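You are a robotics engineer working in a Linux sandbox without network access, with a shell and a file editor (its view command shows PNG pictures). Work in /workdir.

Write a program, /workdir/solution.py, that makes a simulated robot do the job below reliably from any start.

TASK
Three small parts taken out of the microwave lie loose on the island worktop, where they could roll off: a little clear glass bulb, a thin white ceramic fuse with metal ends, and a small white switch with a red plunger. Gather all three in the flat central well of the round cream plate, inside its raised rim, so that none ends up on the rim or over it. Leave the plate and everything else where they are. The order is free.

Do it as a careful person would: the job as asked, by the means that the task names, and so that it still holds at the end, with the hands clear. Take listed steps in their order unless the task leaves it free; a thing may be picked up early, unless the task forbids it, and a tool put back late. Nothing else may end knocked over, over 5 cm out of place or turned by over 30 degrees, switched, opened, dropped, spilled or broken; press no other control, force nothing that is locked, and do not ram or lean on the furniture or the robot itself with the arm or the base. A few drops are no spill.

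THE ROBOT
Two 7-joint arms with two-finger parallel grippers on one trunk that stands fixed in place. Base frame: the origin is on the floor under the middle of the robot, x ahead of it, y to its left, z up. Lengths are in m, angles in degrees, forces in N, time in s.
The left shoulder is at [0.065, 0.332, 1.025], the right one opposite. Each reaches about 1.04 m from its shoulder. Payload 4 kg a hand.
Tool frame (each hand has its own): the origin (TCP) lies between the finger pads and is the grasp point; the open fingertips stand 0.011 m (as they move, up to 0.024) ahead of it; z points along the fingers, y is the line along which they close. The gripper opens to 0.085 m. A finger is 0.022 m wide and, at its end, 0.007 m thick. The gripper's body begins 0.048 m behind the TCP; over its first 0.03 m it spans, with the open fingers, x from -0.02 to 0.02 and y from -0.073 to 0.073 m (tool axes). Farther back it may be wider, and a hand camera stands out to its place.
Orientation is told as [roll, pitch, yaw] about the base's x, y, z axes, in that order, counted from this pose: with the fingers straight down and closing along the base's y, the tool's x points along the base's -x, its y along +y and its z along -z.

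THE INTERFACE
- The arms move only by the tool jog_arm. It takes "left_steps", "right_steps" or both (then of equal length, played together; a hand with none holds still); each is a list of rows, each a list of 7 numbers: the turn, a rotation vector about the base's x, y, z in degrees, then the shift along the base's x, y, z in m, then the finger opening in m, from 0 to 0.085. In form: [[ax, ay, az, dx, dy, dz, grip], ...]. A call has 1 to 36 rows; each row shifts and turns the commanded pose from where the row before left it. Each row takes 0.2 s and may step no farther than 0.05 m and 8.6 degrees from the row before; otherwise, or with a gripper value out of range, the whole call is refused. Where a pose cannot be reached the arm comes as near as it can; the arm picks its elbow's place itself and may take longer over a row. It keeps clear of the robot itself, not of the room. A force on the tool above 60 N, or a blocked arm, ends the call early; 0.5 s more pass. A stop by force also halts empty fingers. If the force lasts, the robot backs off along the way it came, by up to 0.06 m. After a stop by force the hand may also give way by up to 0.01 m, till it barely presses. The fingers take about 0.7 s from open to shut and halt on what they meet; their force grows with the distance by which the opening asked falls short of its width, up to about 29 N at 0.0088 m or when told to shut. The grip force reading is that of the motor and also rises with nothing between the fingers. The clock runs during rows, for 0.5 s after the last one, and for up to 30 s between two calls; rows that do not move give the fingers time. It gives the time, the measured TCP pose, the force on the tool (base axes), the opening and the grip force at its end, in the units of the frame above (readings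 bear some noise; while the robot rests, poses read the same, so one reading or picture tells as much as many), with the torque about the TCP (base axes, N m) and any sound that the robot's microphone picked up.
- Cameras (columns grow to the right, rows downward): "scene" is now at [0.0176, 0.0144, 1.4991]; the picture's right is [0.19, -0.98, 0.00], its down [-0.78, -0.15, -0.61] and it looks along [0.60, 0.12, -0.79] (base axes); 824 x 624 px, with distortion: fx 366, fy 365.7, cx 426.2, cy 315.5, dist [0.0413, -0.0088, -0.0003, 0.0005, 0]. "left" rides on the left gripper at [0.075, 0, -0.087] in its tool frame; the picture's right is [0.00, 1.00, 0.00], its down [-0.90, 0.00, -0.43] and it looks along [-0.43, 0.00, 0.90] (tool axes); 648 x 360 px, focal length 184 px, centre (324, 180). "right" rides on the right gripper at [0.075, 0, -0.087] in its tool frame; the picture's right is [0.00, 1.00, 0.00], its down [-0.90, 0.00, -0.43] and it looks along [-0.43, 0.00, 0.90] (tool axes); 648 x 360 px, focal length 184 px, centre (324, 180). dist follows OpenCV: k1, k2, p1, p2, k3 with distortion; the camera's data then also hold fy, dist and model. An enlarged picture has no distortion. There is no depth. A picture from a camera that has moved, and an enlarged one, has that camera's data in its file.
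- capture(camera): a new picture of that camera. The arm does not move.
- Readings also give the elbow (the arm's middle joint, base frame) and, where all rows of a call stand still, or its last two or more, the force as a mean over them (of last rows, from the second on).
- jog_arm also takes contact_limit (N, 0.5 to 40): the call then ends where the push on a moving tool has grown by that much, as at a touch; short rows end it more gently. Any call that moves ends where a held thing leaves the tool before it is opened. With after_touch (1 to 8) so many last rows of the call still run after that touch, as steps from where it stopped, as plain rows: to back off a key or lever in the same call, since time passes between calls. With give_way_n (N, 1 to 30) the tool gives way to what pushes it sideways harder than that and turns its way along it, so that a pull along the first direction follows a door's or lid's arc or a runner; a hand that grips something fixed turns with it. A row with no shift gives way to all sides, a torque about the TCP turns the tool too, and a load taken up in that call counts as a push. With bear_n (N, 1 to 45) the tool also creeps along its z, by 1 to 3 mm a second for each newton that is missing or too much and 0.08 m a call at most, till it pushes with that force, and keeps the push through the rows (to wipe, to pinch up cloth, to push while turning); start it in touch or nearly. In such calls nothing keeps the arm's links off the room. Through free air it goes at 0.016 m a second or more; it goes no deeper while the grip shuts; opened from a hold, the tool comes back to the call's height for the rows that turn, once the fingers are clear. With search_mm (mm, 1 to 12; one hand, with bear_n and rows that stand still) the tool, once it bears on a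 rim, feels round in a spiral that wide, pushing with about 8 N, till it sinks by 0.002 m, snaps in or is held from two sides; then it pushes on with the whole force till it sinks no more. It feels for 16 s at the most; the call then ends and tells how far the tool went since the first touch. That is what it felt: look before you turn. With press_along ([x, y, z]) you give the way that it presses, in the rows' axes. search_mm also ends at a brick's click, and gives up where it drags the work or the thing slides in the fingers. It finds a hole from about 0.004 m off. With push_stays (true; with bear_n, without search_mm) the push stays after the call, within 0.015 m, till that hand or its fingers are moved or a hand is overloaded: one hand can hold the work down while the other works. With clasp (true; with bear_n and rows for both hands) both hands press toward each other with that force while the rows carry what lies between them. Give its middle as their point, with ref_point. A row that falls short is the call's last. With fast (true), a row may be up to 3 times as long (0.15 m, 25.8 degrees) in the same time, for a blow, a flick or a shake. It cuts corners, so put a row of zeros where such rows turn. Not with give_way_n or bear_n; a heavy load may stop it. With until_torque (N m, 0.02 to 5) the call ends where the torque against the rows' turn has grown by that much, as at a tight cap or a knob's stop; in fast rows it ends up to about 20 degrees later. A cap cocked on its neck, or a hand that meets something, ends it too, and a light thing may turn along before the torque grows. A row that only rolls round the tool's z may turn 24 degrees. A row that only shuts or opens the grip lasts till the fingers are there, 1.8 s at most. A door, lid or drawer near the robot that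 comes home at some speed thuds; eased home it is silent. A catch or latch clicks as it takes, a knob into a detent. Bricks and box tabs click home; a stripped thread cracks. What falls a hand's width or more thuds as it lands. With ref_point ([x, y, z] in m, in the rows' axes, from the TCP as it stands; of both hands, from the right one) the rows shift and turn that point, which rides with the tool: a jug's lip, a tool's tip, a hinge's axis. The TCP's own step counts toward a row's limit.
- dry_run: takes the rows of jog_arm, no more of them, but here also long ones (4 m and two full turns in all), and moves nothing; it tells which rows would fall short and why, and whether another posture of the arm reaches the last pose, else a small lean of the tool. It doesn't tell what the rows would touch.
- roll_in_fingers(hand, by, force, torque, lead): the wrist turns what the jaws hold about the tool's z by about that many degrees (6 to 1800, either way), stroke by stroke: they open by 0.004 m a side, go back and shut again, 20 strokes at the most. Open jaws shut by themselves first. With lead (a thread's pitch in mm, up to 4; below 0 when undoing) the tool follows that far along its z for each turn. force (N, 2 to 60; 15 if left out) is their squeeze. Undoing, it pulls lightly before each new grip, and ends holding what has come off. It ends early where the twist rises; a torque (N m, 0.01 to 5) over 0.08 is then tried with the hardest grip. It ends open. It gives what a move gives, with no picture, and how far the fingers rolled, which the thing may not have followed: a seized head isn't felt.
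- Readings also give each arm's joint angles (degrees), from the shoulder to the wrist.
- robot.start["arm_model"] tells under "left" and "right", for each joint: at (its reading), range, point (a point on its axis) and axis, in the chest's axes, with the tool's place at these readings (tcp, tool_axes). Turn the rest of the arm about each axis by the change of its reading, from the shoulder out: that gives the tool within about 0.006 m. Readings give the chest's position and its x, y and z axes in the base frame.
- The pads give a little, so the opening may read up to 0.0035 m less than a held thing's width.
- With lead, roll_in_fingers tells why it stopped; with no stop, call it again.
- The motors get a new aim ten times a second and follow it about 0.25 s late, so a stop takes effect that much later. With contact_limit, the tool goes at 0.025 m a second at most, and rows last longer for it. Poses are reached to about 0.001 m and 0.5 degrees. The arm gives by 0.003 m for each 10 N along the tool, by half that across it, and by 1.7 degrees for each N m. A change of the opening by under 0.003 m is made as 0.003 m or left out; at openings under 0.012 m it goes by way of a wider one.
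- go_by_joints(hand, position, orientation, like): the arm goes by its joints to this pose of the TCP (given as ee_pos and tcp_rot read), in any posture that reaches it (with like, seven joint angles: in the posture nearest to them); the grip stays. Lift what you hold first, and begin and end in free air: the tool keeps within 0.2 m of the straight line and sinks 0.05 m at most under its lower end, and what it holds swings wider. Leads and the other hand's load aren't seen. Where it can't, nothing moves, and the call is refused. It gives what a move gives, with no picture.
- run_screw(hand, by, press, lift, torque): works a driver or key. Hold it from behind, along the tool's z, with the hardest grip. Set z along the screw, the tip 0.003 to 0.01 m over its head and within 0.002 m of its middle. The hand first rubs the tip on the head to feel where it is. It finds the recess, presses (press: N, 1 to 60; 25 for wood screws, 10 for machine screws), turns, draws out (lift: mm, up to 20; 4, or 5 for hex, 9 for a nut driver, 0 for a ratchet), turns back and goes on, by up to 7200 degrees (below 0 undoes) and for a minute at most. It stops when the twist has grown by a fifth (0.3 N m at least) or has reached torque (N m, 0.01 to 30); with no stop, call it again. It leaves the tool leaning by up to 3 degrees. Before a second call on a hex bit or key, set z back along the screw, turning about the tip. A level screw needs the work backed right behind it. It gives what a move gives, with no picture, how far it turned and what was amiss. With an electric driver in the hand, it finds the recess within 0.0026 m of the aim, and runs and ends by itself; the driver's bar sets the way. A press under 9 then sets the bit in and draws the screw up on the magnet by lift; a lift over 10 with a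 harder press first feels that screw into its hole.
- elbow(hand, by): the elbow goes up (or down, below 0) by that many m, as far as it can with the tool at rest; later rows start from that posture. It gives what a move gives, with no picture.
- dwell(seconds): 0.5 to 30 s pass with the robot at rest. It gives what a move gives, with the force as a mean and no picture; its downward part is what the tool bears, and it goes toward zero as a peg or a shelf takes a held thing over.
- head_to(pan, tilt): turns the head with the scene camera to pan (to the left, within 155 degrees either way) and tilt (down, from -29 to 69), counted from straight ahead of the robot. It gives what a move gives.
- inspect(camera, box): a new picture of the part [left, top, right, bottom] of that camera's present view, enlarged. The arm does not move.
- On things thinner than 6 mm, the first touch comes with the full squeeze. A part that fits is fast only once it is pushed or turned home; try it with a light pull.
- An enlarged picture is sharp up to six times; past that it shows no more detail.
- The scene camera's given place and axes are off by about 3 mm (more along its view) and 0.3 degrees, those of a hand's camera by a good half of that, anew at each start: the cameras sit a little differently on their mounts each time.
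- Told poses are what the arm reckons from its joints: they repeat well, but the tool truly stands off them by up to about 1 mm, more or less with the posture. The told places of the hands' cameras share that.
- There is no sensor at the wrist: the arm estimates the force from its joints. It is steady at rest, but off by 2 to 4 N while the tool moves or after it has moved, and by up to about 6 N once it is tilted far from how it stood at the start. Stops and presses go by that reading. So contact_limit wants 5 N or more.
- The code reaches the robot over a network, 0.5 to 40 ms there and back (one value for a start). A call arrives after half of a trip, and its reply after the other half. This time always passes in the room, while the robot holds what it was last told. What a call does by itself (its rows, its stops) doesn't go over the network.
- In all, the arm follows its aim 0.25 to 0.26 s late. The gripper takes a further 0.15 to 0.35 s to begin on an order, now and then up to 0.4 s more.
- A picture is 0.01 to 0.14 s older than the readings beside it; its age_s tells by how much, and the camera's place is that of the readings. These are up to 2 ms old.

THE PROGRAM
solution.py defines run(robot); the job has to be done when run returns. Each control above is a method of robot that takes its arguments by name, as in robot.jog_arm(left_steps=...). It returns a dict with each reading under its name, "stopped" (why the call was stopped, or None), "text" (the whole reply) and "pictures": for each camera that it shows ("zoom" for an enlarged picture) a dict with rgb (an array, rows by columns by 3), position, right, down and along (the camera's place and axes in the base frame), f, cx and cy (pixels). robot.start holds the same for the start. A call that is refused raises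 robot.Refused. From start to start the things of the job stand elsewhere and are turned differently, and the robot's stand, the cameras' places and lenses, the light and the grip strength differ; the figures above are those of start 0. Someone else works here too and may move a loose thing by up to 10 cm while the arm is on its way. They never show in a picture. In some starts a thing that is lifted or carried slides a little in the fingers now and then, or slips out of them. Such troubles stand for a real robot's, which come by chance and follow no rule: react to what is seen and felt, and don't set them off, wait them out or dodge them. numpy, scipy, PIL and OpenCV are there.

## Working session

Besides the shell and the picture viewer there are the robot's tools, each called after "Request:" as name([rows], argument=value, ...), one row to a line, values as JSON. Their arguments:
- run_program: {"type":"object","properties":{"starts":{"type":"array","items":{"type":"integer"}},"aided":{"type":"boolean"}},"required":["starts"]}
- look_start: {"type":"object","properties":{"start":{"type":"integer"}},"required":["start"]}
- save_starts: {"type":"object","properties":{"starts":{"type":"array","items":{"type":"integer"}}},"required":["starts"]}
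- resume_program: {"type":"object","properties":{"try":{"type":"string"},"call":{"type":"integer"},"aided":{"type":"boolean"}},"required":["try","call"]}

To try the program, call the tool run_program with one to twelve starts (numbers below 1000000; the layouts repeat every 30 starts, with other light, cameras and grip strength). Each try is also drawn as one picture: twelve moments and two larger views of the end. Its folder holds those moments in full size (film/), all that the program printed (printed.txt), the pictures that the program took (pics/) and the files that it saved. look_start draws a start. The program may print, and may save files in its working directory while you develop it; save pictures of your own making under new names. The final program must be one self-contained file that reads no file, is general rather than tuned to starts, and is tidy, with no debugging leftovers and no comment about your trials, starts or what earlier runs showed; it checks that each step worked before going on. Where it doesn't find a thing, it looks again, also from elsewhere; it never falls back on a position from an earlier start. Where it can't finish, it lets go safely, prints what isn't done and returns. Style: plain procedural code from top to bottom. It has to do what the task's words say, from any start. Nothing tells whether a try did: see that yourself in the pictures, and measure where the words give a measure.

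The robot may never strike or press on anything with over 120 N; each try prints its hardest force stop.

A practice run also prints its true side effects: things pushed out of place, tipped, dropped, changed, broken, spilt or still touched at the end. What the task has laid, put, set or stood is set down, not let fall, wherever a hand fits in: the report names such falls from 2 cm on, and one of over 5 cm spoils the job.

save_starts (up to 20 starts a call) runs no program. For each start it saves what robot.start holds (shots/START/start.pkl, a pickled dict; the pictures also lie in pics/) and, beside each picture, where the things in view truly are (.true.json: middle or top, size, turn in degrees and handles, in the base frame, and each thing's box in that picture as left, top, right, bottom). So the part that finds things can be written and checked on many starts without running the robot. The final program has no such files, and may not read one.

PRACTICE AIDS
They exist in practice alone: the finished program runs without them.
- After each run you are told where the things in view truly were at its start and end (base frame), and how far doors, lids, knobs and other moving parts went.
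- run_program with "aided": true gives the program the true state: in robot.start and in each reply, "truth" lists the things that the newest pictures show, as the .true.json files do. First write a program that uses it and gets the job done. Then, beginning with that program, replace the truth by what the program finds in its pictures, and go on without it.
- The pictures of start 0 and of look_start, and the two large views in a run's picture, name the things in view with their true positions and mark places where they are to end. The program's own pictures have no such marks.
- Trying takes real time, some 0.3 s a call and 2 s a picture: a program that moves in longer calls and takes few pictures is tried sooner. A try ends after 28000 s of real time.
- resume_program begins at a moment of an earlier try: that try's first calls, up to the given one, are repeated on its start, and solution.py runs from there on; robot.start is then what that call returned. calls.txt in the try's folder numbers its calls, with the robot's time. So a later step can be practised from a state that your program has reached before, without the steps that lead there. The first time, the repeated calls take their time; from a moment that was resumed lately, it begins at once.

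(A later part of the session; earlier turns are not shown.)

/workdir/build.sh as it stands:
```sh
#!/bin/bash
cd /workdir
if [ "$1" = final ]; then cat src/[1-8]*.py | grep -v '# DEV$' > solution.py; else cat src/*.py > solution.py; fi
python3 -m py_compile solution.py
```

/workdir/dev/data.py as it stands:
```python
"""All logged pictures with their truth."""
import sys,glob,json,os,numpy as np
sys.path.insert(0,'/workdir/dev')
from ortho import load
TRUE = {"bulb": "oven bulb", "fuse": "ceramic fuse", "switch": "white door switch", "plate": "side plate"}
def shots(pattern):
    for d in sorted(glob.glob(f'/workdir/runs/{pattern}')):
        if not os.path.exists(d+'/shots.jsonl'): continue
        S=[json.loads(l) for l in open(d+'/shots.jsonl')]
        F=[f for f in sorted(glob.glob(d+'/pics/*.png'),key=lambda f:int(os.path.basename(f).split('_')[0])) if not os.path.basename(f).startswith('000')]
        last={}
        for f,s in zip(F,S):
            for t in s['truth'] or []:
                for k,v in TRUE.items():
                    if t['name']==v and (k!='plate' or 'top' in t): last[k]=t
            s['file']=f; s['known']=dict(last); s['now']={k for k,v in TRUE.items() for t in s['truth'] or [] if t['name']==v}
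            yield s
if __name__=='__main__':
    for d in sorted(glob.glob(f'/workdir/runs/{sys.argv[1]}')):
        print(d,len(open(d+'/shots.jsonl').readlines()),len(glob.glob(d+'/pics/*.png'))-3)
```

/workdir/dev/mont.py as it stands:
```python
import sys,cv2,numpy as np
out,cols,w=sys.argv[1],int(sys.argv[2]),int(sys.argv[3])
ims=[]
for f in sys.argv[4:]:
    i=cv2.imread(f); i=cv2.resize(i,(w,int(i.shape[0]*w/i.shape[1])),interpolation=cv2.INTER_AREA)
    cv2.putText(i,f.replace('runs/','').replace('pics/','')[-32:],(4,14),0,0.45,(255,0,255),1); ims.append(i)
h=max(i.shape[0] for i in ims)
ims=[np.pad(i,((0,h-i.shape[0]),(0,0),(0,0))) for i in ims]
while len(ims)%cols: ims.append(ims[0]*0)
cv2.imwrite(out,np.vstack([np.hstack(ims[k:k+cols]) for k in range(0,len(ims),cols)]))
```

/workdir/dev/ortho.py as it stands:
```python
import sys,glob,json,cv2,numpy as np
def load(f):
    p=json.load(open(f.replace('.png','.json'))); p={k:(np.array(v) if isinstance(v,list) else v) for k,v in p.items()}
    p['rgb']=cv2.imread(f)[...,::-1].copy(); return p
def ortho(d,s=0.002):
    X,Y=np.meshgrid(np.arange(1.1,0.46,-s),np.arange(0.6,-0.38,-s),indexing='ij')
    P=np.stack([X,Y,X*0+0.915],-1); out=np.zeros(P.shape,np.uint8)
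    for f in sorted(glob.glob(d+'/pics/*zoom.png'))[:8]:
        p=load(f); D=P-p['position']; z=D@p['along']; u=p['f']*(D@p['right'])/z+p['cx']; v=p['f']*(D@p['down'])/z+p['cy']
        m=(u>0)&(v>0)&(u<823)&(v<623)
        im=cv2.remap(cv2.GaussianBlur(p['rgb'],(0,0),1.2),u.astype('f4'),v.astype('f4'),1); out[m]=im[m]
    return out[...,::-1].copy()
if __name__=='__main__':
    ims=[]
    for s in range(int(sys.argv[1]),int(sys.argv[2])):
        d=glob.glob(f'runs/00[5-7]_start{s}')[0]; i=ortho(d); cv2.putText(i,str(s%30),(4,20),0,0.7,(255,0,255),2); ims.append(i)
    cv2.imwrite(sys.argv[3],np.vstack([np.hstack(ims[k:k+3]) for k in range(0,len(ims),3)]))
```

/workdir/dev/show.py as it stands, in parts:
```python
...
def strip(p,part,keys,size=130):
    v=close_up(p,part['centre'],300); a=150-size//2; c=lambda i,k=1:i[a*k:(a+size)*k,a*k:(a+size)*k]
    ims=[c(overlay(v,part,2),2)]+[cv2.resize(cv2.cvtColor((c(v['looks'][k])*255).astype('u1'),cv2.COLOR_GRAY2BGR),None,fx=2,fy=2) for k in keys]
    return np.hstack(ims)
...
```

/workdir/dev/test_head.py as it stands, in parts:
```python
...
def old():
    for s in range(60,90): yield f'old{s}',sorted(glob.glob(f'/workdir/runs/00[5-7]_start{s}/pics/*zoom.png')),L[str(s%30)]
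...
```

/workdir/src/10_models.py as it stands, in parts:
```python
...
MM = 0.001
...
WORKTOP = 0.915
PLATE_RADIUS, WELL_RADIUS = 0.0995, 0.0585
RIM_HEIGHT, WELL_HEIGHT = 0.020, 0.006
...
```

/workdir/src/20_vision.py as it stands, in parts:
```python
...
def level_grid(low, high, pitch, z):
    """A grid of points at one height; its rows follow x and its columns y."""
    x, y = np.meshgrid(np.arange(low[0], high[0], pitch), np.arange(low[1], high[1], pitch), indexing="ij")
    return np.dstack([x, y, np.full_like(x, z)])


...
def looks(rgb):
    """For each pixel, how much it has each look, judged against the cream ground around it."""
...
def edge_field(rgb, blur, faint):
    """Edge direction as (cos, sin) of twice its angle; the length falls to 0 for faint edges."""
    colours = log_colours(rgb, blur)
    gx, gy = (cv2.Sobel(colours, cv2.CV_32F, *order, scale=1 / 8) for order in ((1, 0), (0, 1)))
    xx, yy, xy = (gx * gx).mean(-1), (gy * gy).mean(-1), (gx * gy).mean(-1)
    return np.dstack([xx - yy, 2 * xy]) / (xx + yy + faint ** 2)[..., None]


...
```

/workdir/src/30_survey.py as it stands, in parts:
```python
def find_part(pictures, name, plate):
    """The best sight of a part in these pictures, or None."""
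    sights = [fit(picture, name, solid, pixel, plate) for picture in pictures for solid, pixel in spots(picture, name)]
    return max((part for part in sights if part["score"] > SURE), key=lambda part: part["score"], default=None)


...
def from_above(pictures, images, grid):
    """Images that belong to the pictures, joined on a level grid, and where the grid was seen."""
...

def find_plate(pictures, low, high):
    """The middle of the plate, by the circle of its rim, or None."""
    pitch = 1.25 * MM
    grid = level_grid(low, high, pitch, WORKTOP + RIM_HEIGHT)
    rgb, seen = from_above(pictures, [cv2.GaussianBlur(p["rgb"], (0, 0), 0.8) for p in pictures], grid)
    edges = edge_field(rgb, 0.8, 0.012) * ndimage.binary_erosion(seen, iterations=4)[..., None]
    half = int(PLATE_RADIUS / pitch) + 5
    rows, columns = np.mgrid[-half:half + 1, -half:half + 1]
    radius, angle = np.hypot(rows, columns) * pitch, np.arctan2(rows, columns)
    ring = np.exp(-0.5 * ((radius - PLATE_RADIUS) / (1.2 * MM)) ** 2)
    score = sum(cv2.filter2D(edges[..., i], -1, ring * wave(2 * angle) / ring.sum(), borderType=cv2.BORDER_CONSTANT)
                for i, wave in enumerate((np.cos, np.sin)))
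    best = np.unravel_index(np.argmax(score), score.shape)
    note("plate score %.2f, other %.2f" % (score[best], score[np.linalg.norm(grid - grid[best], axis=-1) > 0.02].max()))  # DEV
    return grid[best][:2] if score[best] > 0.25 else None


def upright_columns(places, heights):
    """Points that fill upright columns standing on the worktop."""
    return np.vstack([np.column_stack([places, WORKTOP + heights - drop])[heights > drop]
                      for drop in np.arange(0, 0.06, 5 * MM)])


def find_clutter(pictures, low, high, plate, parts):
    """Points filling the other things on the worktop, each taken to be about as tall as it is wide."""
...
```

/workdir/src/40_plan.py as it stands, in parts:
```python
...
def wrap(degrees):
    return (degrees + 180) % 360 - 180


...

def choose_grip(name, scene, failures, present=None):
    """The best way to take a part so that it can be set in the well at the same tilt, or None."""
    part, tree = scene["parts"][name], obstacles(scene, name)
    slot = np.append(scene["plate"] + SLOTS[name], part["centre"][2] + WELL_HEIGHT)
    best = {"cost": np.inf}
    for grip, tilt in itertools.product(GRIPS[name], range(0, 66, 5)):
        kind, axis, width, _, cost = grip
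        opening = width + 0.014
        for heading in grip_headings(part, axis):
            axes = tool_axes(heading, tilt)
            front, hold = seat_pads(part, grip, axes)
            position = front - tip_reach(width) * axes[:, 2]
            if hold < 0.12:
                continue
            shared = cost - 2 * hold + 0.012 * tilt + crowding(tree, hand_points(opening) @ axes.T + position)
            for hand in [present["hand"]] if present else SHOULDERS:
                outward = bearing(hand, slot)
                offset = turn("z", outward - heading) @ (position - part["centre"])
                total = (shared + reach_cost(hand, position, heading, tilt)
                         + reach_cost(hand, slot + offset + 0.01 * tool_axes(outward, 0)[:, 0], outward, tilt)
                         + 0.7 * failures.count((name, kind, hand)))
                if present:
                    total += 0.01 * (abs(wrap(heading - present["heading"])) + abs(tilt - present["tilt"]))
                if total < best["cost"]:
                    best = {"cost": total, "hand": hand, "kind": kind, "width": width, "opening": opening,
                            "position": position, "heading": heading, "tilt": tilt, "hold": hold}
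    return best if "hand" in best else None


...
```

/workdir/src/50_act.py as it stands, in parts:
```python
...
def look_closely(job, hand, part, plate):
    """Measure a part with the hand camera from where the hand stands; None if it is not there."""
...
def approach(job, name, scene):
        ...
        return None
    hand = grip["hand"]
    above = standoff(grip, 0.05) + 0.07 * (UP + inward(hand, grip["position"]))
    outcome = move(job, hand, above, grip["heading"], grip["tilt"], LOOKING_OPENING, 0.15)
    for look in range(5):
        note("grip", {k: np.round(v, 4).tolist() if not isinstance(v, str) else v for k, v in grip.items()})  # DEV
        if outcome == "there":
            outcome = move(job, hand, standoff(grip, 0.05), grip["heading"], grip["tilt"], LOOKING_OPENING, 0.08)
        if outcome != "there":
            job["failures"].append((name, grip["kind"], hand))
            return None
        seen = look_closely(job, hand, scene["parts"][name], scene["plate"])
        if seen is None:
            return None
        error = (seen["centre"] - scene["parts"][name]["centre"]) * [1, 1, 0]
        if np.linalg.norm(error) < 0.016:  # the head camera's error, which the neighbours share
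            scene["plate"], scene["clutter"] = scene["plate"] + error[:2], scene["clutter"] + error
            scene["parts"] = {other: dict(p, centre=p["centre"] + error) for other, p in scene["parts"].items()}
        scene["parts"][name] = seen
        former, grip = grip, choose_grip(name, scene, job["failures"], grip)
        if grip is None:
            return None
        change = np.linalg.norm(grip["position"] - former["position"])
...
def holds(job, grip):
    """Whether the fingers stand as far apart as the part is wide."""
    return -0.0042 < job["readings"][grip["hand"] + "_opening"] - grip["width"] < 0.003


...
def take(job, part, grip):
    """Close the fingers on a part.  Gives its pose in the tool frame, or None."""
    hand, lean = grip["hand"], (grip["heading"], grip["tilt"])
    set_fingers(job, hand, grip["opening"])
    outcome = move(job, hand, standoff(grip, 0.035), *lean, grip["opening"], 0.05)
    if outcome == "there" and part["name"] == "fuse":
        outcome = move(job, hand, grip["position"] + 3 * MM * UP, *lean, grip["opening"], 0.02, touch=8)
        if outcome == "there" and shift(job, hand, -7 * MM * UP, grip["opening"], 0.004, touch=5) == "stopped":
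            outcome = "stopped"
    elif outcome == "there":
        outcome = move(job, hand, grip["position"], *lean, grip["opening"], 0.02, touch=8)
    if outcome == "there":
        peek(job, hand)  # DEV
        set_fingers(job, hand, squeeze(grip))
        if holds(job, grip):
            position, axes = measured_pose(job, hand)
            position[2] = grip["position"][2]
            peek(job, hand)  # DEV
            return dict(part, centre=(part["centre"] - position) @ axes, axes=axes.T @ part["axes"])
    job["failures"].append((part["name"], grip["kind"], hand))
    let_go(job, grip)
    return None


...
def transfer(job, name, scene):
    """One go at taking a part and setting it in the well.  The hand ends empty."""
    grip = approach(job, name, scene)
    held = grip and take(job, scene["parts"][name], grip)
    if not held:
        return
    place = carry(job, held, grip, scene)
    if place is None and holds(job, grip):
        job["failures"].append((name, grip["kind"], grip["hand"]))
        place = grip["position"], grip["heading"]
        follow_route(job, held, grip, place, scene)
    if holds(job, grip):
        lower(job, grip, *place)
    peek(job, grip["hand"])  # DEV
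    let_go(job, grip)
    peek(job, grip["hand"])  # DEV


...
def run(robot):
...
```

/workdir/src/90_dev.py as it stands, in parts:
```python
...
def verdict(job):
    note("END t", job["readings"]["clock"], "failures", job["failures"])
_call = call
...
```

```bash
cd /workdir; tail -31 /tmp/bash_jobs.1000/dbccfcba7c6c/stdout; sed -n '40,136p' runs/009_start7/log.txt | grep -v "tip\|^plate sc\|^     [sb]" | sed 's/J \[[^]]*\]//' | cut -c1-170 | grep -v "^  move.*None" | head -50
```

```text
25 scores [0.   0.69 0.75 0.77]
switch 84 spots 36 time 15.5 true [0.61 0.63 0.69]
  T 009_start5/098 0.61 r1 ba0.92 br0.84 ou0.60 re0.25 wh0.93 e=[ 1. -5.] dy=-1
  T 009_start5/177 0.61 r1 ba0.87 br0.85 ou0.62 re0.25 wh0.93 e=[ 1. -5.] dy=0
  T 009_start5/188 0.62 r1 ba0.88 br0.85 ou0.62 re0.25 wh0.94 e=[ 1. -5.] dy=0
  T 009_start5/087 0.62 r1 ba0.92 br0.85 ou0.62 re0.25 wh0.93 e=[ 1. -5.] dy=0
  T 009_start0/050 0.62 r0 ba0.91 br0.81 ou0.47 re0.90 wh0.73 e=[-6.  2.] dy=-2
  F 009_start7/176 0.44 r1 ba0.69 br0.46 ou0.44 re0.25 wh0.88 [0.935 0.594]
  F old80 0.42 r1 ba0.26 br0.45 ou0.52 re0.25 wh0.92 [0.974 0.17 ]
  F 008_start3/068 0.42 r1 ba0.28 br0.45 ou0.50 re0.25 wh0.92 [0.984 0.224]
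  F 009_start11/006 0.42 r1 ba0.26 br0.45 ou0.53 re0.25 wh0.87 [1.036 0.21 ]
fuse 84 spots 25 time 5.5 true [0.61 0.66 0.71]
  T 009_start9/096 0.61 r0 ba0.83 me0.63 ou0.56 pa0.52 wh0.88 e=[-9. -3.] dy=0
  T 009_start0/006 0.62 r0 ba0.87 me0.82 ou0.48 pa0.30 wh0.90 e=[-8. -3.] dy=3
  T 009_start0/050 0.62 r0 ba0.90 me0.81 ou0.47 pa0.34 wh0.90 e=[-9. -3.] dy=4
  T 009_start2/096 0.63 r0 ba0.98 me0.75 ou0.55 pa0.70 wh0.74 e=[-8.  3.] dy=-1
  T 009_start8/097 0.64 r0 ba0.97 me0.78 ou0.63 pa0.29 wh0.83 e=[-4.  0.] dy=0
  F 009_start7/176 0.52 r0 ba0.56 me0.67 ou0.33 pa0.79 wh0.83 [0.981 0.783]
  F 009_start5/087 0.49 r0 ba0.31 me0.68 ou0.29 pa0.97 wh0.82 [0.79  0.051]
  F old83 0.47 r0 ba0.82 me0.88 ou0.42 pa0.39 wh0.45 [0.853 0.722]
  F old75 0.46 r0 ba0.80 me0.88 ou0.40 pa0.41 wh0.43 [0.854 0.773]
bulb 84 spots 22 time 4.3 true [0.71 0.72 0.76]
  T 009_start0/006 0.71 r0 ba0.99 br0.88 ou0.50 wi0.95 e=[-1.  3.] dy=0
  T 009_start0/095 0.71 r0 ba0.99 br0.89 ou0.50 wi0.96 e=[-1.  3.] dy=0
  T 009_start0/050 0.71 r0 ba0.99 br0.89 ou0.50 wi0.96 e=[-1.  3.] dy=0
  T 009_start7/176 0.72 r0 ba0.99 br0.88 ou0.51 wi0.96 e=[-3.  1.] dy=0
  T 009_start2/006 0.72 r0 ba0.99 br0.85 ou0.53 wi0.96 e=[-12.   3.] dy=0
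  F 009_start5/098 0.52 r1 ba0.79 br0.62 ou0.40 wi0.92 [ 0.706 -0.542]
  F 009_start6/006 0.44 r1 ba0.79 br0.63 ou0.26 wi0.92 [ 0.968 -0.147]
  F 009_start7/176 0.44 r1 ba0.88 br0.61 ou0.40 wi0.55 [ 0.705 -0.581]
  F old80 0.43 r1 ba0.92 br0.38 ou0.34 wi0.97 [0.831 0.297]
survey scene plate [ 0.7462 -0.0225] ERR [-2.8 -0.5] tilt None 
     fuse [ 0.5987 -0.0242  0.9181] yaw 54 rest 0 score 0.69 ba0.98 me0.77 ou0.57 wh0.82 ERR [-2.3  0.8  0.1] tilt 0 dyaw -4 
grip {'cost': -0.1849, 'hand': 'right', 'kind': 'sides', 'width': 0.0063, 'opening': 0.0203, 'position': [0.5948, -0.0295, 0.9422], 'heading': 53.5, 'tilt': 20, 'hold': 0
close look fuse [ 0.6023 -0.022   0.9181] yaw 59 rest 0 score 0.73 ba0.99 me0.80 ou0.60 wh0.89 ERR [-0.7 -3.   0.1] tilt 18 dyaw 0
grip {'cost': -0.0746, 'hand': 'right', 'kind': 'sides', 'width': 0.0063, 'opening': 0.0203, 'position': [0.5989, -0.0277, 0.9422], 'heading': 59.0, 'tilt': 20, 'hold': 0
close look fuse NOT SEEN (true {'name': 'ceramic fuse', 'centre': [0.637, 0.051, 0.918], 'size': [0.032, 0.006, 0.006], 'yaw': -128.0, 'tilt': 18, 'foot_top_z': [0.914, 0
survey scene plate [ 0.7462 -0.0225] ERR [-2.8 -0.5] tilt None 
     fuse [0.6359 0.0509 0.9181] yaw 50 rest 0 score 0.70 ba0.98 me0.80 ou0.57 wh0.82 ERR [-1.1 -0.1  0.1] tilt 18 dyaw -2 
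grip {'cost': 0.1682, 'hand': 'right', 'kind': 'sides', 'width': 0.0063, 'opening': 0.0203, 'position': [0.6316, 0.0458, 0.9422], 'heading': 50.0, 'tilt': 20, 'hold': 0.2
close look fuse [0.6384 0.0522 0.9181] yaw 52 rest 0 score 0.76 ba0.99 me0.81 ou0.65 wh0.89 ERR [1.4 1.2 0.1] tilt 18 dyaw 0
grip {'cost': 0.2894, 'hand': 'right', 'kind': 'sides', 'width': 0.0063, 'opening': 0.0203, 'position': [0.6343, 0.0469, 0.9422], 'heading': 52.0, 'tilt': 20, 'hold': 0.2
close look fuse [0.6379 0.0521 0.9181] yaw 52 rest 0 score 0.73 ba0.99 me0.80 ou0.60 wh0.84 ERR [0.9 1.1 0.1] tilt 18 dyaw -0
  fingers 0.0203 0.0207 0.1 [-0.5, 1.0, -0.2] None
  peek [('fuse', [0.637, 0.051, 0.918], [-3.5, -0.2, 23.7], -128.0, 18)]
  fingers 0.0 0.0063 40.4 [-2.0, -0.1, 7.1] None
  peek [('fuse', [0.637, 0.051, 0.918], [-4.1, -0.0, 23.5], -128.0, 17)]
plate from hand plate [ 0.7508 -0.0213] ERR [1.8 0.7] tilt None
  peek [('switch', [0.768, -0.003, 0.929], [27.8, 11.5, 60.5], 115.0, 0), ('fuse', [0.724, -0.01, 0.953], [-4.2, -0.0, 23.1], -156.0, 17)]
  move right [ 0.7217 -0.0116  0.9406] 24 20 err [ 0.1 -0.6  7.3]  F [1.3, 1.6, 2.8] w 0.0063 39.7 t 166.4 stopped in row 6 (right hand): the force on the tool changed by
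  peek [('switch', [0.768, -0.003, 0.929], [36.8, 10.5, 33.4], 115.0, 0), ('fuse', [0.725, -0.01, 0.924], [-4.5, -0.7, 23.8], -156.0, 17)]
  fingers 0.0153 0.0159 0.2 [0.8, 2.0, 1.7] None
  peek []
survey scene plate [ 0.7462 -0.0225] ERR [-2.8 -0.5] tilt None 
     fuse [0.8602 0.7701 0.9181] yaw 179 rest 0 score 0.57 ba0.83 me0.88 ou0.48 wh0.41 ERR [135.2 780.1  -5.9] tilt 18 dyaw -25 
grip {'cost': 0.4128, 'hand': 'left', 'kind': 'sides', 'width': 0.0063, 'opening': 0.0203, 'position': [0.8464, 0.7703, 0.9356], 'heading': -1.0, 'tilt': 65, 'hold': 0.22
close look fuse [0.8583 0.7728 0.9181] yaw 176 rest 0 score 0.61 ba0.80 me0.66 ou0.49 wh0.80 ERR [133.3 782.8  -5.9] tilt 18 dyaw -28
grip {'cost': 0.4954, 'hand': 'left', 'kind': 'sides', 'width': 0.0063, 'opening': 0.0203, 'position': [0.8446, 0.7737, 0.9356], 'heading': -3.5, 'tilt': 65, 'hold': 0.22
close look fuse [0.8576 0.7728 0.9181] yaw 178 rest 0 score 0.58 ba0.82 me0.66 ou0.45 wh0.80 ERR [132.6 782.8  -5.9] tilt 18 dyaw -26
  fingers 0.0203 0.0204 0.1 [2.8, -1.2, -1.4] None
  move left [0.8438 0.7734 0.9316] -3 65 err [-0.6 -0.3  4.8]  F [0.0, 0.3, 1.4] w 0.0204 0.1 t 216.9 stopped in row 9 (left hand): the force on the tool changed by as mu
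  peek []
  fingers 0.0 0.0087 41.9 [0.2, 0.4, 0.2] None
  peek []
plate from hand plate NOT SEEN (true {'name': 'side plate', 'top': [0.749, -0.022, 0.921], 'size': [0.117, 0.117], 'yaw': 177.0})
  peek [('switch', [0.768, -0.003, 0.929], [-18.9, -26.8, 54.3], 115.0, 0), ('fuse', [0.725, -0.01, 0.924], [-38.1, -0.8, 24.7], -156.0, 18)]
  peek []
  fingers 0.0153 0.0147 0.0 [0.4, 0.4, -1.3] None
  peek []
survey scene plate [ 0.7462 -0.0225] ERR [-2.8 -0.5] tilt None 
```

```bash
cd /workdir; export OMP_NUM_THREADS=1 OPENBLAS_NUM_THREADS=1; cat > /tmp/t.py <<'E'
import sys; sys.path.insert(0,'/workdir/dev')
from test_hand import *
for s in shots('009*'):
    h=s['cam']
    if s['kind']=='zoom' and h=='left' and s['r'][h+'_opening']>0.06 and s['r']['left_ee_pos'][2]<1.05 and s['r']['left_ee_pos'][1]>0.47:
        p=load(s['file']); p['looks']=looks(p['rgb']); r=find_part([p],'fuse',None)
        print(s['file'][14:],np.round(s['r']['left_ee_pos'],2),r and round(r['score'],2))
E
python3 /tmp/t.py; for f in runs/00[89]*/log.txt; do grep -B1 "plate from hand" $f | grep -v '^--' | paste - - | sed 's/plate score//; s/plate from hand plate//; s/tilt None//; s/\[[^]]*\] ERR//' | cut -c1-50 | tr '\n' '|'; echo; done
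```

```text
009_start7/pics/131_zoom.png [0.8  0.77 0.96] 0.52
009_start7/pics/134_zoom.png [0.8  0.78 0.96] 0.4
009_start8/pics/110_zoom.png [0.9  0.53 0.97] 0.36
009_start8/pics/128_zoom.png [0.9  0.53 0.98] 0.32
009_start8/pics/205_zoom.png [0.9  0.53 0.98] 0.34
009_start8/pics/222_zoom.png [0.9  0.53 0.97] 0.39
009_start8/pics/226_zoom.png [0.87 0.59 0.96] 0.36
009_start8/pics/230_zoom.png [0.88 0.56 0.96] 0.43
009_start8/pics/234_zoom.png [0.88 0.51 0.96] 0.39
009_start8/pics/252_zoom.png [0.9  0.53 0.97] 0.37
 0.39, other 0.21	  [ 1.9 -0.1] | 0.44, other 0.21	  [ 0.7 -2.2] | 0.36, other 0.19	  [3.6 3.7] |
 0.39, other 0.26	  [ 1.8 -0.4] | 0.43, other 0.23	  [ 2.4 -0.5] | 0.38, other 0.20	  [0.2 1.1] |
 0.45, other 0.24	  [ 2.2 -2. ] | 0.49, other 0.29	  [3.2 0.7] |
 0.30, other 0.22	  [ 1.4 -0.7] | 0.43, other 0.21	  [ 3.7 -1.3] |
 0.38, other 0.25	  [0.8 0.6] | 0.38, other 0.21	  [-1.5  1.4] | 0.60, other 0.22	  [0.8 1.4] |
 0.39, other 0.28	  [ 1.5 -1. ] | 0.45, other 0.29	  [ 0.8 -0.6] |
 0.35, other 0.20	  [3.5 0.6] | 0.33, other 0.22	  [3.4 0.3] |
 0.35, other 0.28	  [ 2.  -2.2] | 0.45, other 0.27	  [ 1.1 -0.7] |
 0.27, other 0.22	  [1.5 1.1] | 0.31, other 0.23	  [0.1 3. ] |
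 0.37, other 0.21	  [0.8 0.3] | 0.44, other 0.19	  [ 1.7 -0.8] |
 0.35, other 0.22	  [ 0.1 -1.2] | 0.38, other 0.20	  [-0.4 -1.6] | 0.39, other 0.19	  [2.7 1.5] |
 0.35, other 0.22	  [2.6 0.6] | 0.48, other 0.24	  [1.8 0.7] | 0.24, other 0.20	 NOT SEEN (true {'name': 'side p|
 0.36, other 0.22	  [-0.5  1.5] | 0.33, other 0.26	  [ 1.  -3.3] | 0.41, other 0.19	  [1.2 2.3] |
 0.38, other 0.32	  [-3.9 -1. ] | 0.36, other 0.25	  [1.9 1.1] |
```

```bash
cd /workdir; export OMP_NUM_THREADS=1 OPENBLAS_NUM_THREADS=1; cat > dev/test_plate.py <<'E'
import sys; sys.path.insert(0,'/workdir/dev')
from data import *
from show import *
N=[]
note=lambda *a:N.append(a[0])
exec(open('/workdir/src/30_survey.py').read())
R=[]
for s in shots(sys.argv[1]):
    h=s['cam']
    if s['kind']==h!='scene' and s['r'][h+'_opening']<0.04:
        p=load(s['file']); t=np.array(s['known']['plate']['top'][:2]); c=find_plate([p],t-0.24,t+0.24)
        R.append((N[-1],s['file'],None if c is None else np.round((c-t)*1000,1)))
R.sort(key=lambda r:r[0])
for r in R[:6]: print(r[0],r[1][14:],r[2])
E=np.array([r[2] for r in R if r[2] is not None])
print(len(R),'other max',max(r[0].split()[-1] for r in R),'err mean',E.mean(0),'max',np.abs(E).max(0))
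import subprocess; subprocess.run(['python3','dev/mont.py','/tmp/a.png','3','480']+[r[1] for r in R[:6]])
E
python3 dev/test_plate.py '00[89]*'
```

```text
plate score 0.25, other 0.22 009_start12/pics/223_left.png [1.2 3.8]
plate score 0.25, other 0.23 009_start7/pics/147_left.png [187.5 127.5]
plate score 0.28, other 0.22 009_start4/pics/034_left.png [-1.3  2.5]
plate score 0.30, other 0.21 009_start1/pics/035_left.png [2.5 1.3]
plate score 0.31, other 0.22 009_start4/pics/080_left.png [-1.3  2.5]
plate score 0.33, other 0.26 009_start8/pics/081_left.png [ 1.2 -3.7]
34 other max 0.32 err mean [5.38529412 4.34411765] max [187.5 127.5]
```

View /tmp/a.png

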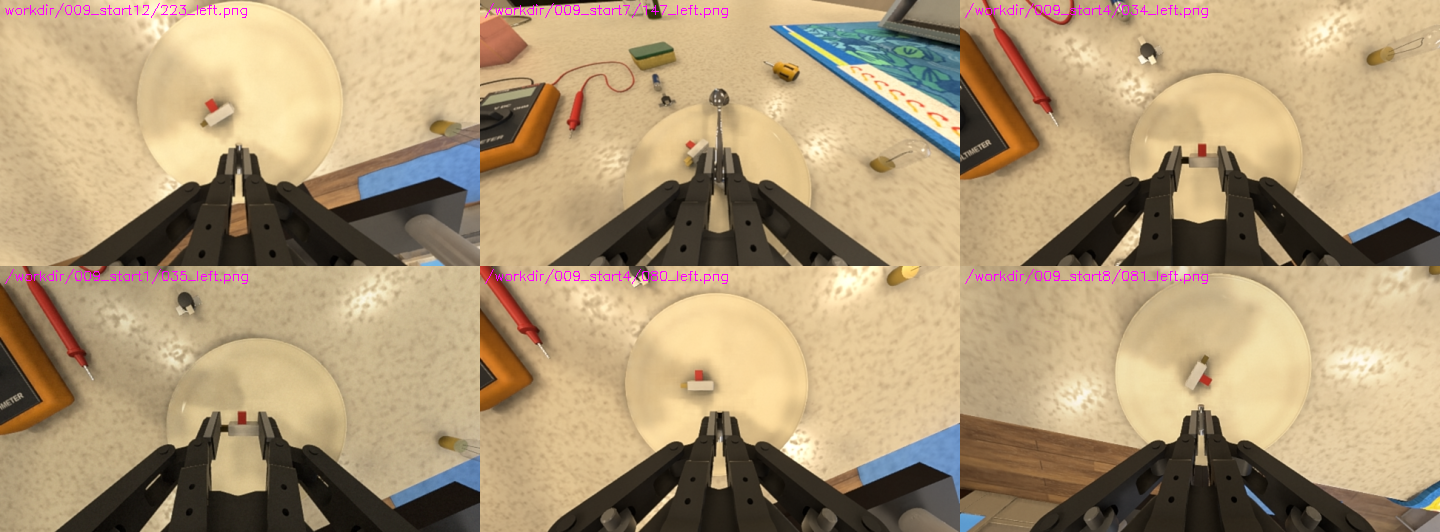

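```bash
cd /workdir; export OMP_NUM_THREADS=1 OPENBLAS_NUM_THREADS=1; python3 - <<'E'
p='src/30_survey.py'; s=open(p).read()
a=s.index("def find_plate"); b=s.index("def upright_columns")
s=s[:a]+'''def find_plate(pictures, low, high):
    """The middle of the plate, by what shows of the circle of its rim, or None."""
    pitch = 1.0 * MM
    grid = level_grid(low, high, pitch, WORKTOP + RIM_HEIGHT)
    rgb, seen = from_above(pictures, [cv2.GaussianBlur(p["rgb"], (0, 0), 0.6) for p in pictures], grid)
    light = rgb.mean(-1)
    clear = ndimage.binary_erosion(seen & (light > 0.45 * np.percentile(light, 90)), iterations=3).astype(np.float32)
    edges = edge_field(rgb, 0.8, 0.007) * clear[..., None]
    half = int(PLATE_RADIUS / pitch) + 5
    rows, columns = np.mgrid[-half:half + 1, -half:half + 1]
    radius, angle = np.hypot(rows, columns) * pitch, np.arctan2(rows, columns)
    ring = np.exp(-0.5 * ((radius - PLATE_RADIUS) / (1.2 * MM)) ** 2)

    def around(image, weight):
        return cv2.filter2D(image, -1, ring * weight / ring.sum(), borderType=cv2.BORDER_CONSTANT)

    score = around(edges[..., 0], np.cos(2 * angle)) + around(edges[..., 1], np.sin(2 * angle))
    score /= np.maximum(around(clear, 1), 0.6)
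    best = np.unravel_index(np.argmax(score), score.shape)
    note("plate score %.2f, other %.2f" % (score[best], score[np.linalg.norm(grid - grid[best], axis=-1) > 0.02].max()))  # DEV
    return grid[best][:2] if score[best] > 0.33 else None


'''+s[b:]
open(p,'w').write(s)
E
python3 dev/test_plate.py '00[89]*'; cat > /tmp/t.py <<'E'
import sys; sys.path.insert(0,'/workdir/dev')
from test_head import *
N=[]; note=lambda *a:N.append(a[0])
exec(open('/workdir/src/30_survey.py').read())
E=[]
for l,files,T in old():
    c=find_plate([load(f) for f in files],np.array([0.46,-0.36]),np.array([1.1,0.6])); E.append(c-T['plate'][0][:2])
print(sorted(N)[:3],max(n.split()[-1] for n in N),np.abs(E).max(0))
E
python3 /tmp/t.py
```

```text
plate score 0.52, other 0.26 009_start12/pics/223_left.png [2. 3.]
plate score 0.55, other 0.32 009_start7/pics/147_left.png [3. 2.]
plate score 0.59, other 0.24 009_start4/pics/080_left.png [-1.  3.]
plate score 0.62, other 0.26 009_start8/pics/081_left.png [ 0. -4.]
plate score 0.63, other 0.26 009_start8/pics/034_left.png [-1.  1.]
plate score 0.63, other 0.27 009_start10/pics/082_left.png [-1.  1.]
34 other max 0.32 err mean [0.         0.64705882] max [5. 4.]
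['plate score 0.71, other 0.44', 'plate score 0.76, other 0.34', 'plate score 0.79, other 0.35'] 0.47 [0.013 0.008]
```

```bash
cd /workdir; python3 - <<'E'
p='src/30_survey.py'; s=open(p).read()
s=s.replace("score[best] > 0.33","score[best] > 0.42")
open(p,'w').write(s)
p='src/40_plan.py'; s=open(p).read()
s=s.replace('''+ 0.7 * failures.count((name, kind, hand)))''','''+ 0.7 * likeness(failures, hand, position, heading, tilt))''')
s=s.replace('''def choose_grip(''','''def likeness(failures, hand, position, heading, tilt):
    """About how many of the grips that failed were like this one."""
    return sum(np.exp(-(np.linalg.norm(grip["position"] - position) / 0.03) ** 2
                      - (wrap(grip["heading"] - heading) / 30) ** 2 - ((grip["tilt"] - tilt) / 20) ** 2)
               for grip in failures if grip["hand"] == hand)


def choose_grip(''')
open(p,'w').write(s)
p='src/50_act.py'; s=open(p).read()
s=s.replace('''        if outcome != "there":
            job["failures"].append((name, grip["kind"], hand))
            return None
        seen = look_closely(job, hand, scene["parts"][name], scene["plate"])
        if seen is None:
            return None
''','''        seen = outcome == "there" and look_closely(job, hand, scene["parts"][name], scene["plate"])
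        if not seen:
            job["failures"].append(grip)
            return None
''')
s=s.replace('''job["failures"].append((part["name"], grip["kind"], hand))''','''job["failures"].append(grip)''')
s=s.replace('''job["failures"].append((name, grip["kind"], grip["hand"]))''','''job["failures"].append(grip)''')
s=s.replace('''- grip["width"] < 0.003''','''- grip["width"] < 0.0018''')
open(p,'w').write(s)
p='src/90_dev.py'; s=open(p).read()
s=s.replace('"failures", job["failures"])','"failures", len(job["failures"]), "left", job["left"])')
open(p,'w').write(s)
E
cat > dev/sum.py <<'E'
import sys,glob,re,numpy as np
for d in sorted(glob.glob(f'/workdir/runs/{sys.argv[1]}_start*'),key=lambda d:int(d.split('start')[1])):
    try: L=open(d+'/log.txt').read().split('\n')
    except Exception: print(d,'no log'); continue
    grips=[]; odd=[]; ref=None; part=None
    for i,l in enumerate(L):
        if l.startswith('grip'): g=eval(l[5:].replace('inf','1e9'))
        if l.startswith('close look'): part=l.split()[2]
        if l.startswith('  fingers'):
            if float(l.split()[3])>3: grips.append('%s/%s/t%d'%(g['hand'][0],g['kind'][:3],g['tilt'])); ref='next'
            else: ref=None
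        if l.startswith('  peek'):
            P=[p for p in eval(l[7:]) if p[0]==part]
            if P and ref=='next': ref=P[0]
            elif P and ref and (np.linalg.norm(np.subtract(P[0][2],ref[2]))>2.5 or part!='fuse' and abs(P[0][4]-ref[4])>6): odd.append(f'{i} slid {part} {np.round(np.subtract(P[0][2],ref[2]),1)} tilt {ref[4]}->{P[0][4]}'); ref=P[0]
        if 'NOT SEEN' in l: odd.append(f"{i} "+re.sub(r"'name.*?'centre'|'size.*?\], |, 'foot.*","",l).strip()[:110])
        elif ('stopped' in l and 'changed by as much' not in l) or 'refused' in l: odd.append(f"{i} "+re.sub(r'J \[.*?\]','',l)[:170])
        elif l.startswith('  move') and 'None' in l and max(map(abs,map(float,re.search(r'err \[(.*?)\]',l).group(1).split())))>3: odd.append(f'{i} short '+l[:110])
    print(d.split('/')[-1][4:], 'surveys',sum(l.startswith('survey') for l in L),' '.join(grips), *[l for l in L if l.startswith('END')])
    for o in odd[:6]: print('    ',o)
E
python3 dev/sum.py 009 | grep slid; ./build.sh
```

```text
     23 slid switch [-19.6  15.7  28.9] tilt 3->36
     32 slid switch [-1.9 -0.2  2.3] tilt 0->1
     27 slid switch [-0.2  0.3  3.7] tilt 0->3
     43 slid switch [-0.7  0.   2.4] tilt 0->1
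```

Request:
run_program(starts=[13,14,15,16,17,18,19,20,21,22], aided=true)

```text
start 13: the program ran to its end; ended at 221 s after 129 calls; force stops 0; side effects: none; picture: runs/010_start13/film.png
truly, at the start (base frame, m): oven bulb middle [0.933, -0.082, 0.941], turned 27.0 degrees; side plate top [0.679, -0.105, 0.921], turned 28.0 degrees; ceramic fuse middle [0.638, 0.065, 0.918], turned 178.0 degrees; white door switch middle [0.63, 0.112, 0.923], turned 73.0 degrees; side plate middle [0.679, -0.105, 0.925], turned 28.0 degrees
truly, at the end (base frame, m): oven bulb middle [0.679, -0.135, 0.947], turned 47.0 degrees; side plate top [0.679, -0.105, 0.921], turned 28.0 degrees; ceramic fuse middle [0.654, -0.093, 0.924], turned 144.0 degrees; white door switch middle [0.697, -0.093, 0.929], turned 54.0 degrees
truly, parts that move: centre left drawer slides from 0 (shut) to 420 (open) mm: 0 at the start, 0 to 0 on the way, 0 at the end; multimeter dial turns from -60 (shut) to 60 (open) degrees: -60 at the start, -60 to -60 on the way, -60 at the end; white door switch plunger slides from 0 (shut) to 10 (open) mm: -0 at the start, -0 to -0 on the way, -0 at the end; centre right drawer slides from 0 (shut) to 420 (open) mm: 0 at the start, 0 to 0 on the way, 0 at the end
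All three parts are in the well of the plate.

start 14: the program ran to its end; ended at 214 s after 129 calls; force stops 0; side effects: none; picture: runs/010_start14/film.png
truly, at the start (base frame, m): oven bulb middle [0.626, -0.06, 0.941], turned 13.0 degrees; side plate top [0.758, 0.0, 0.921], turned 178.0 degrees; ceramic fuse middle [0.787, 0.311, 0.918], turned -146.0 degrees; white door switch middle [0.888, 0.286, 0.923], turned 82.0 degrees
truly, at the end (base frame, m): oven bulb middle [0.757, -0.032, 0.947], turned 24.0 degrees; side plate top [0.758, 0.0, 0.921], turned 178.0 degrees; ceramic fuse middle [0.735, 0.016, 0.924], turned 154.0 degrees; white door switch middle [0.774, 0.02, 0.929], turned 95.0 degrees
truly, parts that move: white door switch plunger slides from 0 (shut) to 10 (open) mm: -0 at the start, -0 to -0 on the way, -0 at the end; multimeter dial turns from -60 (shut) to 60 (open) degrees: -60 at the start, -60 to -60 on the way, -60 at the end; centre left drawer slides from 0 (shut) to 420 (open) mm: 0 at the start, 0 to 0 on the way, 0 at the end; outer right drawer slides from 0 (shut) to 420 (open) mm: 0 at the start, 0 to 0 on the way, 0 at the end; centre right drawer slides from 0 (shut) to 420 (open) mm: 0 at the start, 0 to 0 on the way, 0 at the end
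All three parts are in the well of the plate.

start 15: the program ran to its end; ended at 217 s after 128 calls; force stops 0; side effects: none; picture: runs/010_start15/film.png
truly, at the start (base frame, m): oven bulb middle [0.761, -0.215, 0.941], turned 125.0 degrees; side plate top [0.725, -0.022, 0.921], turned 1.0 degrees; ceramic fuse middle [0.646, 0.136, 0.918], turned 101.0 degrees; white door switch middle [0.684, 0.309, 0.923], turned -23.0 degrees; white door switch plunger middle [0.677, 0.3, 0.926], slid to -0.0 (shut 0.0, open 0.01); side plate middle [0.725, -0.022, 0.925], turned 1.0 degrees
truly, at the end (base frame, m): oven bulb middle [0.719, -0.052, 0.947], turned 156.0 degrees; side plate top [0.725, -0.022, 0.921], turned 1.0 degrees; ceramic fuse middle [0.703, -0.009, 0.924], turned 167.0 degrees; white door switch middle [0.743, -0.01, 0.929], turned -119.0 degrees
truly, parts that move: white door switch plunger slides from 0 (shut) to 10 (open) mm: -0 at the start, -0 to -0 on the way, -0 at the end; multimeter dial turns from -60 (shut) to 60 (open) degrees: -60 at the start, -60 to -60 on the way, -60 at the end; centre left drawer slides from 0 (shut) to 420 (open) mm: 0 at the start, 0 to 0 on the way, 0 at the end; outer right drawer slides from 0 (shut) to 420 (open) mm: 0 at the start, 0 to 0 on the way, 0 at the end; centre right drawer slides from 0 (shut) to 420 (open) mm: 0 at the start, 0 to 0 on the way, 0 at the end
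All three parts are in the well of the plate.

start 16: the program ran to its end; ended at 266 s after 156 calls; force stops 0; side effects: none; picture: runs/010_start16/film.png
truly, at the start (base frame, m): oven bulb middle [0.848, -0.063, 0.941], turned 70.0 degrees; side plate top [0.648, 0.005, 0.921], turned 13.0 degrees; ceramic fuse middle [0.686, 0.386, 0.918], turned -75.0 degrees; white door switch middle [0.609, 0.371, 0.923], turned 122.0 degrees; side plate middle [0.648, 0.005, 0.925], turned 13.0 degrees; stubby screwdriver middle [0.841, -0.25, 0.929], turned 10.0 degrees
truly, at the end (base frame, m): oven bulb middle [0.648, -0.021, 0.947], turned 131.0 degrees; side plate top [0.648, 0.005, 0.921], turned 13.0 degrees; ceramic fuse middle [0.624, 0.014, 0.924], turned -29.0 degrees; white door switch middle [0.66, 0.018, 0.929], turned 62.0 degrees
truly, parts that move: white door switch plunger slides from 0 (shut) to 10 (open) mm: -0 at the start, -0 to -0 on the way, -0 at the end; multimeter dial turns from -60 (shut) to 60 (open) degrees: -60 at the start, -60 to -60 on the way, -60 at the end; centre left drawer slides from 0 (shut) to 420 (open) mm: 0 at the start, 0 to 0 on the way, 0 at the end; outer right drawer slides from 0 (shut) to 420 (open) mm: 0 at the start, 0 to 0 on the way, 0 at the end; centre right drawer slides from 0 (shut) to 420 (open) mm: 0 at the start, 0 to 0 on the way, 0 at the end
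All three parts are in the well of the plate.

start 17: the program ran to its end; ended at 224 s after 130 calls; force stops 0; side effects: none; picture: runs/010_start17/film.png
truly, at the start (base frame, m): oven bulb middle [0.621, -0.031, 0.941], turned 88.0 degrees; side plate top [0.748, -0.081, 0.921], turned 92.0 degrees; ceramic fuse middle [0.646, 0.192, 0.918], turned 97.0 degrees; white door switch middle [0.833, 0.297, 0.923], turned -10.0 degrees
truly, at the end (base frame, m): oven bulb middle [0.754, -0.112, 0.947], turned 78.0 degrees; side plate top [0.748, -0.081, 0.921], turned 92.0 degrees; ceramic fuse middle [0.723, -0.079, 0.924], turned 133.0 degrees; white door switch middle [0.766, -0.059, 0.929], turned -31.0 degrees
truly, parts that move: white door switch plunger slides from 0 (shut) to 10 (open) mm: -0 at the start, -0 to -0 on the way, -0 at the end; multimeter dial turns from -60 (shut) to 60 (open) degrees: -60 at the start, -60 to -60 on the way, -60 at the end; centre left drawer slides from 0 (shut) to 420 (open) mm: 0 at the start, 0 to 0 on the way, 0 at the end; centre right drawer slides from 0 (shut) to 420 (open) mm: 0 at the start, 0 to 0 on the way, 0 at the end
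All three parts are in the well of the plate.

start 18: the program ran to its end; ended at 212 s after 128 calls; force stops 0; side effects: none; picture: runs/010_start18/film.png
truly, at the start (base frame, m): oven bulb middle [0.877, -0.041, 0.941], turned 71.0 degrees; side plate top [0.702, 0.023, 0.921], turned 147.0 degrees; ceramic fuse middle [0.588, 0.388, 0.918], turned 74.0 degrees; white door switch middle [0.855, 0.322, 0.923], turned 7.0 degrees; side plate middle [0.702, 0.023, 0.925], turned 147.0 degrees
truly, at the end (base frame, m): oven bulb middle [0.702, -0.008, 0.947], turned 86.0 degrees; side plate top [0.702, 0.023, 0.921], turned 147.0 degrees; ceramic fuse middle [0.673, 0.028, 0.924], turned -71.0 degrees; white door switch middle [0.72, 0.04, 0.929], turned -26.0 degrees
truly, parts that move: white door switch plunger slides from 0 (shut) to 10 (open) mm: -0 at the start, -0 to -0 on the way, -0 at the end; multimeter dial turns from -60 (shut) to 60 (open) degrees: -60 at the start, -60 to -60 on the way, -60 at the end; centre left drawer slides from 0 (shut) to 420 (open) mm: 0 at the start, 0 to 0 on the way, 0 at the end; centre right drawer slides from 0 (shut) to 420 (open) mm: 0 at the start, 0 to 0 on the way, 0 at the end; outer right drawer slides from 0 (shut) to 420 (open) mm: 0 at the start, 0 to 0 on the way, 0 at the end
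All three parts are in the well of the plate.

start 19: the program ran to its end; ended at 282 s after 167 calls; force stops 0; side effects: none; picture: runs/010_start19/film.png
truly, at the start (base frame, m): oven bulb middle [0.698, -0.145, 0.941], turned -80.0 degrees; side plate top [0.733, 0.013, 0.921], turned 109.0 degrees; white door switch middle [0.865, 0.318, 0.923], turned -75.0 degrees
truly, at the end (base frame, m): oven bulb middle [0.734, -0.017, 0.947], turned -53.0 degrees; side plate top [0.733, 0.013, 0.921], turned 109.0 degrees; ceramic fuse middle [0.713, 0.025, 0.924], turned -175.0 degrees; white door switch middle [0.755, 0.023, 0.929], turned -115.0 degrees
truly, parts that move: white door switch plunger slides from 0 (shut) to 10 (open) mm: -0 at the start, -0 to -0 on the way, -0 at the end; multimeter dial turns from -60 (shut) to 60 (open) degrees: -60 at the start, -60 to -60 on the way, -60 at the end; centre left drawer slides from 0 (shut) to 420 (open) mm: 0 at the start, 0 to 0 on the way, 0 at the end; centre right drawer slides from 0 (shut) to 420 (open) mm: 0 at the start, 0 to 0 on the way, 0 at the end; outer right drawer slides from 0 (shut) to 420 (open) mm: 0 at the start, 0 to 0 on the way, 0 at the end
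All three parts are in the well of the plate.

start 20: the program ran to its end; ended at 221 s after 129 calls; force stops 0; side effects: none; picture: runs/010_start20/film.png
truly, at the start (base frame, m): oven bulb middle [0.907, -0.212, 0.941], turned 145.0 degrees; side plate top [0.661, -0.028, 0.921], turned 133.0 degrees; ceramic fuse middle [0.729, 0.156, 0.918], turned 106.0 degrees; white door switch middle [0.839, 0.299, 0.923], turned 126.0 degrees; side plate middle [0.661, -0.028, 0.925], turned 133.0 degrees
truly, at the end (base frame, m): oven bulb middle [0.661, -0.055, 0.947], turned 172.0 degrees; side plate top [0.661, -0.028, 0.921], turned 133.0 degrees; ceramic fuse middle [0.636, -0.017, 0.924], turned 149.0 degrees; white door switch middle [0.678, -0.014, 0.929], turned 60.0 degrees
truly, parts that move: white door switch plunger slides from 0 (shut) to 10 (open) mm: -0 at the start, -0 to -0 on the way, -0 at the end; multimeter dial turns from -60 (shut) to 60 (open) degrees: -60 at the start, -60 to -60 on the way, -60 at the end; centre left drawer slides from 0 (shut) to 420 (open) mm: 0 at the start, 0 to 0 on the way, 0 at the end; outer right drawer slides from 0 (shut) to 420 (open) mm: 0 at the start, 0 to 0 on the way, 0 at the end; centre right drawer slides from 0 (shut) to 420 (open) mm: 0 at the start, 0 to 0 on the way, 0 at the end
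All three parts are in the well of the plate.

start 21: the program ran to its end; ended at 212 s after 129 calls; force stops 0; side effects: none; picture: runs/010_start21/film.png
truly, at the start (base frame, m): oven bulb middle [0.654, -0.227, 0.941], turned 67.0 degrees; side plate top [0.741, -0.015, 0.921], turned 96.0 degrees; ceramic fuse middle [0.596, 0.343, 0.918], turned -84.0 degrees; white door switch middle [0.663, 0.132, 0.923], turned -103.0 degrees; white door switch plunger middle [0.653, 0.137, 0.926], slid to -0.0 (shut 0.0, open 0.01)
truly, at the end (base frame, m): oven bulb middle [0.741, -0.046, 0.947], turned 103.0 degrees; side plate top [0.741, -0.015, 0.921], turned 96.0 degrees; ceramic fuse middle [0.717, -0.003, 0.924], turned -12.0 degrees; white door switch middle [0.76, -0.003, 0.929], turned -117.0 degrees
truly, parts that move: white door switch plunger slides from 0 (shut) to 10 (open) mm: -0 at the start, -0 to -0 on the way, -0 at the end; centre left drawer slides from 0 (shut) to 420 (open) mm: 0 at the start, 0 to 0 on the way, 0 at the end; multimeter dial turns from -60 (shut) to 60 (open) degrees: -60 at the start, -60 to -60 on the way, -60 at the end; outer right drawer slides from 0 (shut) to 420 (open) mm: 0 at the start, 0 to 0 on the way, 0 at the end; centre right drawer slides from 0 (shut) to 420 (open) mm: 0 at the start, 0 to 0 on the way, 0 at the end
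All three parts are in the well of the plate.

start 22: the program ran to its end; ended at 268 s after 160 calls; force stops 0; side effects: none; picture: runs/010_start22/film.png
truly, at the start (base frame, m): oven bulb middle [0.66, -0.211, 0.941], turned -165.0 degrees; side plate top [0.646, -0.046, 0.921], turned 145.0 degrees; ceramic fuse middle [0.673, 0.254, 0.918], turned -49.0 degrees; white door switch middle [0.554, 0.282, 0.923], turned -14.0 degrees; white door switch plunger middle [0.549, 0.272, 0.926], slid to -0.0 (shut 0.0, open 0.01); side plate middle [0.646, -0.046, 0.925], turned 145.0 degrees
truly, at the end (base frame, m): oven bulb middle [0.646, -0.075, 0.947], turned -123.0 degrees; side plate top [0.646, -0.046, 0.921], turned 145.0 degrees; ceramic fuse middle [0.623, -0.034, 0.924], turned -3.0 degrees; white door switch middle [0.66, -0.031, 0.929], turned -123.0 degrees
truly, parts that move: white door switch plunger slides from 0 (shut) to 10 (open) mm: -0 at the start, -0 to -0 on the way, -0 at the end; centre left drawer slides from 0 (shut) to 420 (open) mm: 0 at the start, 0 to 0 on the way, 0 at the end; multimeter dial turns from -60 (shut) to 60 (open) degrees: -60 at the start, -60 to -60 on the way, -60 at the end; outer right drawer slides from 0 (shut) to 420 (open) mm: 0 at the start, 0 to 0 on the way, 0 at the end; centre right drawer slides from 0 (shut) to 420 (open) mm: 0 at the start, 0 to 0 on the way, 0 at the end
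All three parts are in the well of the plate.
```

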